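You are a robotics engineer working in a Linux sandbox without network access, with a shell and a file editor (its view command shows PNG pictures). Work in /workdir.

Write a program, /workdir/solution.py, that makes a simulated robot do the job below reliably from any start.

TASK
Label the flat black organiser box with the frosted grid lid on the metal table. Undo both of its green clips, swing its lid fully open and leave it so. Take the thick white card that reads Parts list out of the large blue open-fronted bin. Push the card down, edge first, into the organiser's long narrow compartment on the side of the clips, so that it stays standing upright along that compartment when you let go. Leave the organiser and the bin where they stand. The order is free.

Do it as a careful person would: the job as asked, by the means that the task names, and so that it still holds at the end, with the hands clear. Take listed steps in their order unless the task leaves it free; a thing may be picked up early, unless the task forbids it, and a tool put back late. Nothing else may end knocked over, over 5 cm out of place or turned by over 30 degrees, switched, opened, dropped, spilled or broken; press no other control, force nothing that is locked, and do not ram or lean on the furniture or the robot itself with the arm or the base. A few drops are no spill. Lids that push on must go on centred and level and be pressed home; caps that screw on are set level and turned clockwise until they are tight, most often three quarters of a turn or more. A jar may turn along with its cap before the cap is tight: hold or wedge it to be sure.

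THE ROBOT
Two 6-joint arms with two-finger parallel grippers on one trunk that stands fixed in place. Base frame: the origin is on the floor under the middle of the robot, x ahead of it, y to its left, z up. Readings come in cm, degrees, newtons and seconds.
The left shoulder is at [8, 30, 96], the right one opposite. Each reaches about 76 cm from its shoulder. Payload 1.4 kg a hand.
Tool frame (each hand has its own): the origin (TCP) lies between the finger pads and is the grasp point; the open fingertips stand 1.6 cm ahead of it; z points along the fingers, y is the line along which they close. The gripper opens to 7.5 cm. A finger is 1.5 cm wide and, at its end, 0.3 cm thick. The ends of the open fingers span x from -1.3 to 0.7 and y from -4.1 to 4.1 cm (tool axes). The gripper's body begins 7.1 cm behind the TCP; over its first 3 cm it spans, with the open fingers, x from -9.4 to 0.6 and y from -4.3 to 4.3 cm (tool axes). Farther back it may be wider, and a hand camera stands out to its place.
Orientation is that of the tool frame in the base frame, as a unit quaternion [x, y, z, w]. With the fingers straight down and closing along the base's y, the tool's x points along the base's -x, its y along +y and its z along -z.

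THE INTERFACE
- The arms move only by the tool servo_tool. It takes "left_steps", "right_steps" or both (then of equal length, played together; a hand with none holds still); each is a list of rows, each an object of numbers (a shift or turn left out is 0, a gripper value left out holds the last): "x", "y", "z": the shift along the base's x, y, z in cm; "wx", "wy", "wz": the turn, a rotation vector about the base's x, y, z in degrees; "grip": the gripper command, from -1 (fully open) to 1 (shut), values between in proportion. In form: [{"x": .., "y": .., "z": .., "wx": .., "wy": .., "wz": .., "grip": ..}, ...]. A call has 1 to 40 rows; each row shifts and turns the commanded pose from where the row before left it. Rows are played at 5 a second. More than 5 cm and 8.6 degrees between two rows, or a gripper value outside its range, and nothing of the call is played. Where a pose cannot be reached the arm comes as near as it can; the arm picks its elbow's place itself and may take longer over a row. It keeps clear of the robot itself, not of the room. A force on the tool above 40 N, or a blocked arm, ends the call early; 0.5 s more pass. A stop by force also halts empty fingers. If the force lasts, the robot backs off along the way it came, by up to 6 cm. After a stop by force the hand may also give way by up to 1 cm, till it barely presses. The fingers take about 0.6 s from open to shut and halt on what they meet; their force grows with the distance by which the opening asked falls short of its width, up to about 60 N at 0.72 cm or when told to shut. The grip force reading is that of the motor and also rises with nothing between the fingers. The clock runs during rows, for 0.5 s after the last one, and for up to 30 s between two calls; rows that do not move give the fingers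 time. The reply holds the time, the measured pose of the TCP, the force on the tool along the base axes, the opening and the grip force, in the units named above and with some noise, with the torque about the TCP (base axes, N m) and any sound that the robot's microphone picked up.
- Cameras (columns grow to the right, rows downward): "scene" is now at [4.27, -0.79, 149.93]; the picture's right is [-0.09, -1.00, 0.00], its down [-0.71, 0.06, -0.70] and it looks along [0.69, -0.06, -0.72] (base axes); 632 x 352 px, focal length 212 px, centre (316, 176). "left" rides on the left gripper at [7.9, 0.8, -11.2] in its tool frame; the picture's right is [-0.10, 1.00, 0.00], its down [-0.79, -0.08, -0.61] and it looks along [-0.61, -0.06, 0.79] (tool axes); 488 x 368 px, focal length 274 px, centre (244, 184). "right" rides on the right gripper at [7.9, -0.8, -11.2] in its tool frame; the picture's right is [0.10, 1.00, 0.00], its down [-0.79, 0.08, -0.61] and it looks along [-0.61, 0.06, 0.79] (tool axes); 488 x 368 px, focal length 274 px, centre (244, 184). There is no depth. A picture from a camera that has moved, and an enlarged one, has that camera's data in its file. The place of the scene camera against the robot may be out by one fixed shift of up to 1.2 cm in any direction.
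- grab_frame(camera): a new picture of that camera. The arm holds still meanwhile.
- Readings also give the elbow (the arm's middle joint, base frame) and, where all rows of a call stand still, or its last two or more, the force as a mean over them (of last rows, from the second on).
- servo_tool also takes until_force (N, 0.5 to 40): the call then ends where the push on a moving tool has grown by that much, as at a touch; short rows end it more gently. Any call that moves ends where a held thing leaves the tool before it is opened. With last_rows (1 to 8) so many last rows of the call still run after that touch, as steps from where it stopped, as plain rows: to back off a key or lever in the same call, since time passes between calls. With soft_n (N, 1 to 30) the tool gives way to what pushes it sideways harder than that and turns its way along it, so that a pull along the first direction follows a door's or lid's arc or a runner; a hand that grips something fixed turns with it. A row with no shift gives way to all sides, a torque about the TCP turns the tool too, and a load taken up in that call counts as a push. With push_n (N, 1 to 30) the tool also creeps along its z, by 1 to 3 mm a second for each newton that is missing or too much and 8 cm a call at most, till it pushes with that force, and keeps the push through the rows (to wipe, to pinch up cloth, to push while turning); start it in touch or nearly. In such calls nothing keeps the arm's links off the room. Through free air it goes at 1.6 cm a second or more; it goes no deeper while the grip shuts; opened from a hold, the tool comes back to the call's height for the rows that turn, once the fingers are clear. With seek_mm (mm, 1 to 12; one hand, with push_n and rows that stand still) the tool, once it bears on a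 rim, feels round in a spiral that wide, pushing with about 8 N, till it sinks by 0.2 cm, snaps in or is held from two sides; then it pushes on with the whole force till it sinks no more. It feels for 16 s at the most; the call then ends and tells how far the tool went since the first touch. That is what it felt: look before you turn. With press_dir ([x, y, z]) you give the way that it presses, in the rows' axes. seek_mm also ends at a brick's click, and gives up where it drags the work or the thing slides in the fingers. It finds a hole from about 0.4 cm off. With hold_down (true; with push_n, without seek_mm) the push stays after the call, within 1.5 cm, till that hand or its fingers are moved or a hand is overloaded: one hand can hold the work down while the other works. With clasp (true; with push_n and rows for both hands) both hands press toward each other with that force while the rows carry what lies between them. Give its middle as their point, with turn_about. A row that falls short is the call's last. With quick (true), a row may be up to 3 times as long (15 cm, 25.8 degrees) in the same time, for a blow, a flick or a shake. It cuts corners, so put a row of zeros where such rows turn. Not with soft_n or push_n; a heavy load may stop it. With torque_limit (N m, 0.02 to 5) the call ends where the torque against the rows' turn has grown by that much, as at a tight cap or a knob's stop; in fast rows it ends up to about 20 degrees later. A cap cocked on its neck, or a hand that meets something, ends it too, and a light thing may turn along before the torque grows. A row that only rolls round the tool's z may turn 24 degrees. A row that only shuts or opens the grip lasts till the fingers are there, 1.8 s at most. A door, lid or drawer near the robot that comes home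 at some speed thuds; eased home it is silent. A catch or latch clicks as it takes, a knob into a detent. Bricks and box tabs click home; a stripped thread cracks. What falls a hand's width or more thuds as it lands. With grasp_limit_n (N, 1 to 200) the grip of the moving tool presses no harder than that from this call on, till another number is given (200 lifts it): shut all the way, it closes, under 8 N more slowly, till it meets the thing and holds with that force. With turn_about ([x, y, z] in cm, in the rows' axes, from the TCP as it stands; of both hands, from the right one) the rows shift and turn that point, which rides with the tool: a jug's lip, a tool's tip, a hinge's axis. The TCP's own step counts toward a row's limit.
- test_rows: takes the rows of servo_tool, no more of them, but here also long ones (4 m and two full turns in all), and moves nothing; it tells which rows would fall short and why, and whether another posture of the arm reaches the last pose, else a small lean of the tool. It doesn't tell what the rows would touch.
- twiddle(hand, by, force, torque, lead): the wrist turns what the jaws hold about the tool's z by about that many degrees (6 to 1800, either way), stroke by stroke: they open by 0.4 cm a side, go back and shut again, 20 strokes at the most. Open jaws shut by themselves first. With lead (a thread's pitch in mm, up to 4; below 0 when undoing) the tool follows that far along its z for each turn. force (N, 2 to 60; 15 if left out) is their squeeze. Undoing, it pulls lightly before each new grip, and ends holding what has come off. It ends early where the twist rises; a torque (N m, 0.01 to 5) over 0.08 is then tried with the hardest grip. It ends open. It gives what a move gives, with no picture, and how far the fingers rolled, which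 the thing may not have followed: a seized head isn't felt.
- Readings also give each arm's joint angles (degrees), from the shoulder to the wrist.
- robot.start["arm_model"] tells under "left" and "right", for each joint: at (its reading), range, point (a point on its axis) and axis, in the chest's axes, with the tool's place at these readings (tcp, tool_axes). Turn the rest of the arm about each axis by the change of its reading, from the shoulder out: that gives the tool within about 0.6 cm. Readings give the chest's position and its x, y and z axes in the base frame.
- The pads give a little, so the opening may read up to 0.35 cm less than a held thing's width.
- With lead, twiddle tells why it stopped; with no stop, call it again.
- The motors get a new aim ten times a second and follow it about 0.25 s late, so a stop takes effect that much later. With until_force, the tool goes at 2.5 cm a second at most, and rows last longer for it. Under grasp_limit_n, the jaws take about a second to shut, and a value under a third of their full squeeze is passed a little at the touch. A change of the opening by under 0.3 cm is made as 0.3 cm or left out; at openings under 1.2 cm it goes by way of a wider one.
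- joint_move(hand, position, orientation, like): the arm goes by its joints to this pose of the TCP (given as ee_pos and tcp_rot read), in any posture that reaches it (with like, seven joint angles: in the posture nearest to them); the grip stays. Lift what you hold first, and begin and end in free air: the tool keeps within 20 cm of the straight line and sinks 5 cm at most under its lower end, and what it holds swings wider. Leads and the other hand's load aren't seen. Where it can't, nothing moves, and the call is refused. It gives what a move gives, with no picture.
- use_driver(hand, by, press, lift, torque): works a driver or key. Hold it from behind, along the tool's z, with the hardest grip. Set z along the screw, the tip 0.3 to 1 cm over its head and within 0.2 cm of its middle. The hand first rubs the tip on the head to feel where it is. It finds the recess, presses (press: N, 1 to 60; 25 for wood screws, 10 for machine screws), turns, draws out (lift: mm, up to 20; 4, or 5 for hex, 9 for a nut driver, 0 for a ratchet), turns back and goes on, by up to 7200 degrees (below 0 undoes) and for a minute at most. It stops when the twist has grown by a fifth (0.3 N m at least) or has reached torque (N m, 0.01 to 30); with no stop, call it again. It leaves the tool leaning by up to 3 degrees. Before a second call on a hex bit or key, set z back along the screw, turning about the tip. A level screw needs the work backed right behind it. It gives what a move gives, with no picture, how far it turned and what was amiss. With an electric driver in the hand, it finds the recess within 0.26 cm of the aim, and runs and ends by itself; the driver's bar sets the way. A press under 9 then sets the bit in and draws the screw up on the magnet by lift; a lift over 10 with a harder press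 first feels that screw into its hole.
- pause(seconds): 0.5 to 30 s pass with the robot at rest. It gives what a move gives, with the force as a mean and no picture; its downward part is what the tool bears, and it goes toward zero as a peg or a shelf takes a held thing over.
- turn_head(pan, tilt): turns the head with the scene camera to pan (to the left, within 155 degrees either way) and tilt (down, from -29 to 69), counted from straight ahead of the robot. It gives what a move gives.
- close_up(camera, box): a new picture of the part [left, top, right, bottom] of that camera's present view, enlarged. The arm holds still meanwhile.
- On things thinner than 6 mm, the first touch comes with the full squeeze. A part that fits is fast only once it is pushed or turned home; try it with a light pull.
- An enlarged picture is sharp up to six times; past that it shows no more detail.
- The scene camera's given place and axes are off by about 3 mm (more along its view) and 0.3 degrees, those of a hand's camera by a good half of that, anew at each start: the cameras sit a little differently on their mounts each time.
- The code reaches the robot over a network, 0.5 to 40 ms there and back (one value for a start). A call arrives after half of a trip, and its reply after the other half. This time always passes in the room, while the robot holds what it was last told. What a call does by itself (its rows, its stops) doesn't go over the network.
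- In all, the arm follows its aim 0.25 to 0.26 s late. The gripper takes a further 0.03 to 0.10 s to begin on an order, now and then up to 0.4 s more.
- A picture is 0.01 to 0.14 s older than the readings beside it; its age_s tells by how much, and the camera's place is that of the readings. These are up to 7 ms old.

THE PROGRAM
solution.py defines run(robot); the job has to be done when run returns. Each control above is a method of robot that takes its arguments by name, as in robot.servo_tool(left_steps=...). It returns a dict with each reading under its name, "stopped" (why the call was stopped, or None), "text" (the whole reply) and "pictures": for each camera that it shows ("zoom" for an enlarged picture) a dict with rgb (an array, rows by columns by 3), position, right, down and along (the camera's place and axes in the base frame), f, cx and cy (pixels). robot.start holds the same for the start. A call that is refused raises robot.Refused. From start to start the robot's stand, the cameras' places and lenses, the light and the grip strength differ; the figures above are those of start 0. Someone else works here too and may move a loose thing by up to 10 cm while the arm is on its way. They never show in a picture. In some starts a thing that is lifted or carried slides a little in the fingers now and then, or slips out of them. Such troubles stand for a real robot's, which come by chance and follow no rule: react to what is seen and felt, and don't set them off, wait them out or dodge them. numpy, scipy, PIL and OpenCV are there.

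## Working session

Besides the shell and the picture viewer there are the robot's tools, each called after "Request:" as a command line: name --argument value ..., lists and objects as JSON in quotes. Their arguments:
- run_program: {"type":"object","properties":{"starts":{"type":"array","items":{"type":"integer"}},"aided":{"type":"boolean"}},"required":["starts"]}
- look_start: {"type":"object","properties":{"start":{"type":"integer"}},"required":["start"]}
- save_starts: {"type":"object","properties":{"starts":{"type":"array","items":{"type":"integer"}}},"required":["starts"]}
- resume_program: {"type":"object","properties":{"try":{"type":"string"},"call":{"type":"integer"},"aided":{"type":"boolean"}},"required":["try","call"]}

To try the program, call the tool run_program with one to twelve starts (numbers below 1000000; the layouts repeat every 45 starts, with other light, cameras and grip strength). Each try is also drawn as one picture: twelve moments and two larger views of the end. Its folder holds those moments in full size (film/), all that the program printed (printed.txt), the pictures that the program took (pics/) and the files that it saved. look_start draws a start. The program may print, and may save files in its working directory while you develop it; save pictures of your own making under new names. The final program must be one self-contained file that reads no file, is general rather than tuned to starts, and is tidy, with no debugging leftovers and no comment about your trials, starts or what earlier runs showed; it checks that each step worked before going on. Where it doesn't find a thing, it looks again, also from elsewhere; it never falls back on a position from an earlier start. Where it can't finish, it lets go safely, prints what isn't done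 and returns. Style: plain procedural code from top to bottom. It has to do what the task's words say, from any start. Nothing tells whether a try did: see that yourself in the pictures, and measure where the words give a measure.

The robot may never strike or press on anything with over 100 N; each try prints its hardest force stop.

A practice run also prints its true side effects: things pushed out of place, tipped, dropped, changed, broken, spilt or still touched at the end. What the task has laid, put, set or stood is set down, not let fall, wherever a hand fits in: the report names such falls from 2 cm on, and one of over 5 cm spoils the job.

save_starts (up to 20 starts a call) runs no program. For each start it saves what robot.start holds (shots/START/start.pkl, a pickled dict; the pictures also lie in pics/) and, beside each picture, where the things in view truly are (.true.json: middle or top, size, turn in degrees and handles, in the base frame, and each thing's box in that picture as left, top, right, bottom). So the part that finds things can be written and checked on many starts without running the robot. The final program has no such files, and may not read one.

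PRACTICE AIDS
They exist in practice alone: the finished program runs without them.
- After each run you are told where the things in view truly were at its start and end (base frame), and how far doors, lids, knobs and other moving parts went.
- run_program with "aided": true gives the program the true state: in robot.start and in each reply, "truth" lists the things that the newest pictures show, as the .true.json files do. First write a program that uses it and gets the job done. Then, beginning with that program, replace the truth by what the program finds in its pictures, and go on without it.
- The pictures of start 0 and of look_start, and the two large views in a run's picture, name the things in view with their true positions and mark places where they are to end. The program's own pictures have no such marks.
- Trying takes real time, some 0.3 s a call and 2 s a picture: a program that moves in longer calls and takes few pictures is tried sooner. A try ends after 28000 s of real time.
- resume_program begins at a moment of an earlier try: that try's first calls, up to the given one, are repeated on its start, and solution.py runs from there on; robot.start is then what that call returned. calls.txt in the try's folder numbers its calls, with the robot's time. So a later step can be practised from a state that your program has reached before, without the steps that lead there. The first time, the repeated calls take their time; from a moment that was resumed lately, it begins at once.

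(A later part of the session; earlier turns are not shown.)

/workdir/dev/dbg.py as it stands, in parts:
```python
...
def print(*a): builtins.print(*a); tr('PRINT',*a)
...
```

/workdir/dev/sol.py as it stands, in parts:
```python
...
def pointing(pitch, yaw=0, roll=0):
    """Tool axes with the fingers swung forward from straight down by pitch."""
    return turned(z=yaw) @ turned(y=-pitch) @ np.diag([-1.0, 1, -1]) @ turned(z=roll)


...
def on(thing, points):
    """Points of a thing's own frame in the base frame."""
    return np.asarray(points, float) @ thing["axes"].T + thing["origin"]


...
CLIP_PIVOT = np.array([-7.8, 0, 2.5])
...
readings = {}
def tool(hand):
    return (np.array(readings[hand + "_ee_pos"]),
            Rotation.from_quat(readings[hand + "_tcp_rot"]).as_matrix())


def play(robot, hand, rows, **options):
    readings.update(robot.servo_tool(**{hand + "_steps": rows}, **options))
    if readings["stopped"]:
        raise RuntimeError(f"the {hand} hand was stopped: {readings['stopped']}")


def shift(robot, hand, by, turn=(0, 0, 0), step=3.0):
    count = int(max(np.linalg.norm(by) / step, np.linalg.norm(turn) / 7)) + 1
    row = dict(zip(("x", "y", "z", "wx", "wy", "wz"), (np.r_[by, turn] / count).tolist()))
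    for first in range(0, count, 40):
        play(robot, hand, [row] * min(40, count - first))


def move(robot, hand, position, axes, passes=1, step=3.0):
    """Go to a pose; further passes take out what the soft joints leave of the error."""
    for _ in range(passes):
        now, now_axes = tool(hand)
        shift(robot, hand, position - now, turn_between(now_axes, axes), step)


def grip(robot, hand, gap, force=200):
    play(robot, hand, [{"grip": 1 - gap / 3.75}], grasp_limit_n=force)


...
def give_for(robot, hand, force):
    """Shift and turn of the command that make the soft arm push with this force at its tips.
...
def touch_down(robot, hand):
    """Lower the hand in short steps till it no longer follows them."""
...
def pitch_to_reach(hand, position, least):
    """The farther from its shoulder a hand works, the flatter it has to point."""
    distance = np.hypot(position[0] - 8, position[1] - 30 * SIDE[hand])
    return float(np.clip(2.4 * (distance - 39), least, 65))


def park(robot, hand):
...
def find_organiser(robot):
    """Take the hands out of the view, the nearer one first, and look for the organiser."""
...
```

Request:
run_program --starts '[0,1,3]' --aided true

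```text
start 0: the program ran to its end; ended at 51 s after 61 calls; force stops 0; side effects: none; picture: runs/066_start0/film.png
truly, at the start (base frame, cm): near organiser front clip middle [40.7, -13.0, 89.3], turned to 0.0 degrees (shut 0.0, open 75.0); near organiser rear clip middle [40.7, 3.0, 89.3], turned to 0.0 degrees (shut 0.0, open 75.0); near organiser lid middle [48.6, -5.0, 90.4], turned to -0.0 degrees (shut 0.0, open 105.0); parts manual middle [51.0, 18.9, 93.6], turned -90.0 degrees; stacking bin middle [51.0, 27.0, 91.2], turned -90.0 degrees; parts organiser middle [49.0, -5.0, 87.5], turned 0.0 degrees; front pull cord middle [68.7, -12.5, 86.1]; lid pull block middle [73.5, -11.2, 86.8], turned -90.0 degrees; waffle iron lid middle [79.5, -29.6, 92.5], turned to -0.0 degrees (shut 0.0, open 100.0); waffle iron middle [79.9, -29.6, 87.7], turned -90.0 degrees; rear pull cord middle [75.5, -11.0, 86.2]; browning dial middle [80.5, -29.6, 95.4], turned to 0.0 degrees (shut 0.0, open 240.0); paper towel middle [82.8, -29.0, 85.0], its own corners [[65.8, -18.0, 85.0], [65.8, -40.0, 85.0], [99.8, -40.0, 85.0], [99.8, -18.0, 85.0]], 100% lying open; round flask middle [71.8, 44.5, 91.8], turned -90.0 degrees; control cabinet door middle [38.0, 42.1, 47.0], turned to 0.0 degrees (shut 0.0, open 115.0)
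truly, at the end (base frame, cm): near organiser front clip middle [40.7, -13.0, 89.3], turned to 0.0 degrees (shut 0.0, open 75.0); near organiser rear clip middle [40.7, 3.0, 89.3], turned to 0.0 degrees (shut 0.0, open 75.0); near organiser lid middle [48.6, -5.0, 90.4], turned to -0.0 degrees (shut 0.0, open 105.0); parts manual middle [51.0, 18.9, 93.6], turned -90.0 degrees; near organiser compartment top [45.3, -5.0, 85.4], turned 0.0 degrees; stacking bin middle [51.0, 27.0, 91.2], turned -90.0 degrees; parts organiser middle [49.0, -5.0, 87.5], turned 0.0 degrees
truly, parts that move: near organiser front clip turns from 0 (shut) to 75 (open) degrees: 0 at the start, 0 to 0 on the way, 0 at the end; near organiser rear clip turns from 0 (shut) to 75 (open) degrees: 0 at the start, 0 to 0 on the way, 0 at the end; near organiser lid turns from 0 (shut) to 105 (open) degrees: -0 at the start, -0 to -0 on the way, -0 at the end; waffle iron lid turns from 0 (shut) to 100 (open) degrees: -0 at the start, -0 to -0 on the way, -0 at the end; browning dial turns from 0 (shut) to 240 (open) degrees: 0 at the start, 0 to 0 on the way, 0 at the end; control cabinet door turns from 0 (shut) to 115 (open) degrees: 0 at the start, 0 to 0 on the way, 0 at the end
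[49.  -4.6 88.2]
left -3,3.5,35:ok  -3,4.5,35:ok  -3,5.5,35:ok  -2,3.5,35:ok  -2,4.5,35:ok  -3,3.5,45:ok  -3,4.5,45:ok
right -3,3.5,35:ok  -3,4.5,35:ok  -3,5.5,35:ok  -2,3.5,35:ok  -2,4.5,35:ok  -3,3.5,45:ok  -3,4.5,45:ok

start 1: the program ran to its end; ended at 53 s after 61 calls; force stops 0; side effects: none; picture: runs/066_start1/film.png
truly, at the start (base frame, cm): near organiser front clip middle [45.7, -23.0, 89.3], turned to 0.0 degrees (shut 0.0, open 75.0); near organiser rear clip middle [45.7, -7.0, 89.3], turned to 0.0 degrees (shut 0.0, open 75.0); near organiser lid middle [53.6, -15.0, 90.4], turned to -0.0 degrees (shut 0.0, open 105.0); parts manual middle [56.0, 8.9, 93.6], turned -90.0 degrees; parts organiser middle [54.0, -15.0, 87.5], turned 0.0 degrees; stacking bin middle [56.0, 17.0, 91.2], turned -90.0 degrees; front pull cord middle [73.7, -22.5, 86.1]; lid pull block middle [78.5, -21.2, 86.8], turned -90.0 degrees; cabinet latch middle [42.6, 54.7, 59.5], turned to -0.0 degrees (shut 0.0, open 90.0); rear pull cord middle [80.5, -21.0, 86.2]; control cabinet door middle [43.0, 32.1, 47.0], turned to 0.0 degrees (shut 0.0, open 115.0)
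truly, at the end (base frame, cm): near organiser front clip middle [45.7, -23.0, 89.3], turned to 0.0 degrees (shut 0.0, open 75.0); near organiser rear clip middle [45.7, -7.0, 89.3], turned to 0.0 degrees (shut 0.0, open 75.0); near organiser lid middle [53.6, -15.0, 90.4], turned to -0.0 degrees (shut 0.0, open 105.0); parts manual middle [56.0, 8.9, 93.6], turned -90.0 degrees; near organiser compartment top [50.3, -15.0, 85.4], turned 0.0 degrees; parts organiser middle [54.0, -15.0, 87.5], turned 0.0 degrees; stacking bin middle [56.0, 17.0, 91.2], turned -90.0 degrees
truly, parts that move: near organiser front clip turns from 0 (shut) to 75 (open) degrees: 0 at the start, 0 to 0 on the way, 0 at the end; near organiser rear clip turns from 0 (shut) to 75 (open) degrees: 0 at the start, 0 to 0 on the way, 0 at the end; near organiser lid turns from 0 (shut) to 105 (open) degrees: -0 at the start, -0 to -0 on the way, -0 at the end; cabinet latch turns from 0 (shut) to 90 (open) degrees: -0 at the start, -0 to -0 on the way, -0 at the end; control cabinet door turns from 0 (shut) to 115 (open) degrees: 0 at the start, 0 to 0 on the way, 0 at the end; waffle iron lid turns from 0 (shut) to 100 (open) degrees: -0 at the start, -0 to -0 on the way, -0 at the end; browning dial turns from 0 (shut) to 240 (open) degrees: 0 at the start, 0 to 0 on the way, 0 at the end
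[ 53.9 -15.4  87.2]
left -3,3.5,35:ok  -3,4.5,35:ok  -3,5.5,35:ok  -2,3.5,35:ok  -2,4.5,35:ok  -3,3.5,45:ok  -3,4.5,45:ok
right -3,3.5,35:ok  -3,4.5,35:ok  -3,5.5,35:ok  -2,3.5,35:ok  -2,4.5,35:ok  -3,3.5,45:ok  -3,4.5,45:ok

start 3: the program ran to its end; ended at 53 s after 61 calls; force stops 0; side effects: none; picture: runs/066_start3/film.png
truly, at the start (base frame, cm): near organiser front clip middle [50.7, -18.0, 89.3], turned to 0.0 degrees (shut 0.0, open 75.0); near organiser rear clip middle [50.7, -2.0, 89.3], turned to 0.0 degrees (shut 0.0, open 75.0); near organiser lid middle [58.6, -10.0, 90.4], turned to -0.0 degrees (shut 0.0, open 105.0); parts manual middle [61.0, 13.9, 93.6], turned -90.0 degrees; near organiser compartment top [55.3, -10.0, 85.4], turned 0.0 degrees; stacking bin middle [61.0, 22.0, 91.2], turned -90.0 degrees; parts organiser middle [59.0, -10.0, 87.5], turned 0.0 degrees; front pull cord middle [78.7, -17.5, 86.1]; cabinet latch middle [47.6, 59.7, 59.5], turned to -0.0 degrees (shut 0.0, open 90.0); control cabinet door middle [48.0, 37.1, 47.0], turned to 0.0 degrees (shut 0.0, open 115.0); round flask middle [81.8, 39.5, 91.8], turned -90.0 degrees
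truly, at the end (base frame, cm): near organiser front clip middle [50.7, -18.0, 89.3], turned to 0.0 degrees (shut 0.0, open 75.0); near organiser rear clip middle [50.7, -2.0, 89.3], turned to 0.0 degrees (shut 0.0, open 75.0); near organiser lid middle [58.6, -10.0, 90.4], turned to -0.0 degrees (shut 0.0, open 105.0); parts manual middle [61.0, 13.9, 93.6], turned -90.0 degrees; near organiser compartment top [55.3, -10.0, 85.4], turned 0.0 degrees; stacking bin middle [61.0, 22.0, 91.2], turned -90.0 degrees
truly, parts that move: near organiser front clip turns from 0 (shut) to 75 (open) degrees: 0 at the start, 0 to 0 on the way, 0 at the end; near organiser rear clip turns from 0 (shut) to 75 (open) degrees: 0 at the start, 0 to 0 on the way, 0 at the end; near organiser lid turns from 0 (shut) to 105 (open) degrees: -0 at the start, -0 to -0 on the way, -0 at the end; cabinet latch turns from 0 (shut) to 90 (open) degrees: -0 at the start, -0 to -0 on the way, -0 at the end; control cabinet door turns from 0 (shut) to 115 (open) degrees: 0 at the start, 0 to 0 on the way, 0 at the end; waffle iron lid turns from 0 (shut) to 100 (open) degrees: -0 at the start, -0 to -0 on the way, -0 at the end; browning dial turns from 0 (shut) to 240 (open) degrees: 0 at the start, 0 to 0 on the way, 0 at the end
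[58.6 -9.6 87.6]
left -3,3.5,35:ok  -3,4.5,35:ok  -3,5.5,35:ok  -2,3.5,35:ok  -2,4.5,35:ok  -3,3.5,45:ok  -3,4.5,45:ok
right -3,3.5,35:ok  -3,4.5,35:ok  -3,5.5,35:ok  -2,3.5,35:ok  -2,4.5,35:ok  -3,3.5,45:ok  -3,4.5,45:ok
```

```bash
cd /workdir; cat > dev/t42.py <<'EOF'

def run(robot):
    readings.update(robot.start)
    box=find_organiser(robot); print(box['origin'].round(1))
    for side in (1,-1):
        hand,holder=("left","right") if side>0 else ("right","left")
        grip(robot,holder,0); grip(robot,hand,5.6); out=[]
        top=on(box,CLIP_PIVOT+[0,8*side,0])+[-0.5,0,3.55+2.5]; working=pointing(pitch_to_reach(hand,top,35),3*side); top=top-1.6*working[:,2]
        for k,(rx,ry,yaw) in enumerate(((-3,3.5,35),(-3,5,35),(-1.5,3.5,35),(-3,3.5,47),(-3,3.5,23))):
            rest=on(box,[rx,-ry*side,6.1]); holding=pointing(pitch_to_reach(holder,rest,22),yaw*side); rest=rest-holding@[0.3,0,1.6]
            if k==0: move(robot,holder,on(box,[-16,-8*side,16]),holding)
            move(robot,holder,rest+[0,0,4],holding,passes=2)
            if k==0: move(robot,hand,on(box,[-18,12*side,14]),working)
            touch_down(robot,holder); press,pt=give_for(robot,holder,[0,0,-12]); shift(robot,holder,press,pt,step=0.5)
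            move(robot,hand,top+[-3,0,0],working,passes=2)
            play(robot,hand,[{'x':0.5}]*16)
            out.append(f"{rx},{ry},{yaw}:{tool(hand)[0][0]-top[0]:.1f}{'*' if 'other arm' in readings['text'] else ''}")
            move(robot,hand,top+[-5,0,0],working)
            shift(robot,holder,-press,-pt,step=1); shift(robot,holder,[0,0,4])
        print(hand,'  '.join(out)); park(robot,hand); park(robot,holder)
EOF
cat dev/sol.py dev/t42.py > solution.py
```

```text
(no output)
```

Request:
run_program --starts '[0,1,3]' --aided true

```text
start 0: the program ran to its end; ended at 250 s after 186 calls; force stops 0; side effects: none; picture: runs/067_start0/film.png
truly, at the start (base frame, cm): near organiser front clip middle [40.7, -13.0, 89.3], turned to 0.0 degrees (shut 0.0, open 75.0); near organiser rear clip middle [40.7, 3.0, 89.3], turned to 0.0 degrees (shut 0.0, open 75.0); near organiser lid middle [48.6, -5.0, 90.4], turned to -0.0 degrees (shut 0.0, open 105.0); parts manual middle [51.0, 18.9, 93.6], turned -90.0 degrees; stacking bin middle [51.0, 27.0, 91.2], turned -90.0 degrees; parts organiser middle [49.0, -5.0, 87.5], turned 0.0 degrees; front pull cord middle [68.7, -12.5, 86.1]; lid pull block middle [73.5, -11.2, 86.8], turned -90.0 degrees; waffle iron lid middle [79.5, -29.6, 92.5], turned to -0.0 degrees (shut 0.0, open 100.0); waffle iron middle [79.9, -29.6, 87.7], turned -90.0 degrees; rear pull cord middle [75.5, -11.0, 86.2]; browning dial middle [80.5, -29.6, 95.4], turned to 0.0 degrees (shut 0.0, open 240.0); paper towel middle [82.8, -29.0, 85.0], its own corners [[65.8, -18.0, 85.0], [65.8, -40.0, 85.0], [99.8, -40.0, 85.0], [99.8, -18.0, 85.0]], 100% lying open; round flask middle [71.8, 44.5, 91.8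], turned -90.0 degrees; control cabinet door middle [38.0, 42.1, 47.0], turned to 0.0 degrees (shut 0.0, open 115.0)
truly, at the end (base frame, cm): near organiser front clip middle [40.7, -13.0, 89.3], turned to 0.0 degrees (shut 0.0, open 75.0); near organiser rear clip middle [40.7, 3.0, 89.3], turned to 0.0 degrees (shut 0.0, open 75.0); near organiser lid middle [48.7, -5.0, 90.4], turned to -0.0 degrees (shut 0.0, open 105.0); parts manual middle [51.0, 18.9, 93.6], turned -90.0 degrees; near organiser compartment top [45.4, -5.0, 85.4], turned 0.0 degrees; stacking bin middle [51.0, 27.0, 91.2], turned -90.0 degrees; parts organiser middle [49.1, -5.0, 87.5], turned 0.0 degrees
truly, parts that move: near organiser front clip turns from 0 (shut) to 75 (open) degrees: 0 at the start, 0 to 0 on the way, 0 at the end; near organiser rear clip turns from 0 (shut) to 75 (open) degrees: 0 at the start, 0 to 0 on the way, 0 at the end; near organiser lid turns from 0 (shut) to 105 (open) degrees: -0 at the start, -0 to -0 on the way, -0 at the end; waffle iron lid turns from 0 (shut) to 100 (open) degrees: -0 at the start, -0 to -0 on the way, -0 at the end; browning dial turns from 0 (shut) to 240 (open) degrees: 0 at the start, 0 to 0 on the way, 0 at the end; control cabinet door turns from 0 (shut) to 115 (open) degrees: 0 at the start, 0 to 0 on the way, 0 at the end
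[49.1 -4.6 86.2]
left -3,3.5,35:5.3  -3,5,35:5.2  -1.5,3.5,35:5.1  -3,3.5,47:4.9  -3,3.5,23:5.0
right -3,3.5,35:5.0  -3,5,35:5.1  -1.5,3.5,35:5.0  -3,3.5,47:5.0  -3,3.5,23:2.6*

start 1: the program ran to its end; ended at 229 s after 166 calls; force stops 0; side effects: none; picture: runs/067_start1/film.png
truly, at the start (base frame, cm): near organiser front clip middle [45.7, -23.0, 89.3], turned to 0.0 degrees (shut 0.0, open 75.0); near organiser rear clip middle [45.7, -7.0, 89.3], turned to 0.0 degrees (shut 0.0, open 75.0); near organiser lid middle [53.6, -15.0, 90.4], turned to -0.0 degrees (shut 0.0, open 105.0); parts manual middle [56.0, 8.9, 93.6], turned -90.0 degrees; parts organiser middle [54.0, -15.0, 87.5], turned 0.0 degrees; stacking bin middle [56.0, 17.0, 91.2], turned -90.0 degrees; front pull cord middle [73.7, -22.5, 86.1]; lid pull block middle [78.5, -21.2, 86.8], turned -90.0 degrees; cabinet latch middle [42.6, 54.7, 59.5], turned to -0.0 degrees (shut 0.0, open 90.0); rear pull cord middle [80.5, -21.0, 86.2]; control cabinet door middle [43.0, 32.1, 47.0], turned to 0.0 degrees (shut 0.0, open 115.0)
truly, at the end (base frame, cm): near organiser front clip middle [45.7, -23.0, 89.3], turned to 0.0 degrees (shut 0.0, open 75.0); near organiser rear clip middle [45.7, -7.0, 89.3], turned to 0.0 degrees (shut 0.0, open 75.0); near organiser lid middle [53.6, -15.0, 90.4], turned to -0.0 degrees (shut 0.0, open 105.0); parts manual middle [56.0, 8.9, 93.6], turned -90.0 degrees; near organiser compartment top [50.3, -15.0, 85.4], turned 0.0 degrees; parts organiser middle [54.0, -15.0, 87.5], turned 0.0 degrees; stacking bin middle [56.0, 17.0, 91.2], turned -90.0 degrees
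truly, parts that move: near organiser front clip turns from 0 (shut) to 75 (open) degrees: 0 at the start, 0 to 0 on the way, 0 at the end; near organiser rear clip turns from 0 (shut) to 75 (open) degrees: 0 at the start, 0 to 0 on the way, 0 at the end; near organiser lid turns from 0 (shut) to 105 (open) degrees: -0 at the start, -0 to -0 on the way, -0 at the end; cabinet latch turns from 0 (shut) to 90 (open) degrees: -0 at the start, -0 to -0 on the way, -0 at the end; control cabinet door turns from 0 (shut) to 115 (open) degrees: 0 at the start, 0 to 0 on the way, 0 at the end; waffle iron lid turns from 0 (shut) to 100 (open) degrees: -0 at the start, -0 to -0 on the way, -0 at the end; browning dial turns from 0 (shut) to 240 (open) degrees: 0 at the start, 0 to 0 on the way, 0 at the end
[ 53.9 -15.4  85.2]
left -3,3.5,35:0.6*  -3,5,35:2.7  -1.5,3.5,35:2.8  -3,3.5,47:2.3*  -3,3.5,23:-0.3*
right -3,3.5,35:5.4  -3,5,35:5.4  -1.5,3.5,35:5.3  -3,3.5,47:4.9  -3,3.5,23:5.1

start 3: the program ran to its end; ended at 243 s after 172 calls; force stops 0; side effects: none; picture: runs/067_start3/film.png
truly, at the start (base frame, cm): near organiser front clip middle [50.7, -18.0, 89.3], turned to 0.0 degrees (shut 0.0, open 75.0); near organiser rear clip middle [50.7, -2.0, 89.3], turned to 0.0 degrees (shut 0.0, open 75.0); near organiser lid middle [58.6, -10.0, 90.4], turned to -0.0 degrees (shut 0.0, open 105.0); parts manual middle [61.0, 13.9, 93.6], turned -90.0 degrees; near organiser compartment top [55.3, -10.0, 85.4], turned 0.0 degrees; stacking bin middle [61.0, 22.0, 91.2], turned -90.0 degrees; parts organiser middle [59.0, -10.0, 87.5], turned 0.0 degrees; front pull cord middle [78.7, -17.5, 86.1]; cabinet latch middle [47.6, 59.7, 59.5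], turned to -0.0 degrees (shut 0.0, open 90.0); control cabinet door middle [48.0, 37.1, 47.0], turned to 0.0 degrees (shut 0.0, open 115.0); round flask middle [81.8, 39.5, 91.8], turned -90.0 degrees
truly, at the end (base frame, cm): near organiser front clip middle [50.7, -18.0, 89.3], turned to 0.0 degrees (shut 0.0, open 75.0); near organiser rear clip middle [50.7, -2.0, 89.3], turned to 0.0 degrees (shut 0.0, open 75.0); near organiser lid middle [58.6, -10.0, 90.4], turned to -0.0 degrees (shut 0.0, open 105.0); parts manual middle [61.0, 13.9, 93.6], turned -90.0 degrees; near organiser compartment top [55.3, -10.0, 85.4], turned 0.0 degrees; stacking bin middle [61.0, 22.0, 91.2], turned -90.0 degrees
truly, parts that move: near organiser front clip turns from 0 (shut) to 75 (open) degrees: 0 at the start, 0 to 0 on the way, 0 at the end; near organiser rear clip turns from 0 (shut) to 75 (open) degrees: 0 at the start, 0 to 0 on the way, 0 at the end; near organiser lid turns from 0 (shut) to 105 (open) degrees: -0 at the start, -0 to -0 on the way, -0 at the end; cabinet latch turns from 0 (shut) to 90 (open) degrees: -0 at the start, -0 to -0 on the way, -0 at the end; control cabinet door turns from 0 (shut) to 115 (open) degrees: 0 at the start, 0 to 0 on the way, 0 at the end; waffle iron lid turns from 0 (shut) to 100 (open) degrees: -0 at the start, -0 to -0 on the way, -0 at the end; browning dial turns from 0 (shut) to 240 (open) degrees: 0 at the start, 0 to 0 on the way, 0 at the end
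[58.6 -9.6 85.6]
left -3,3.5,35:3.9  -3,5,35:3.7  -1.5,3.5,35:4.0  -3,3.5,47:3.8  -3,3.5,23:3.8
right -3,3.5,35:5.1  -3,5,35:5.3  -1.5,3.5,35:5.2  -3,3.5,47:5.3  -3,3.5,23:5.2
```

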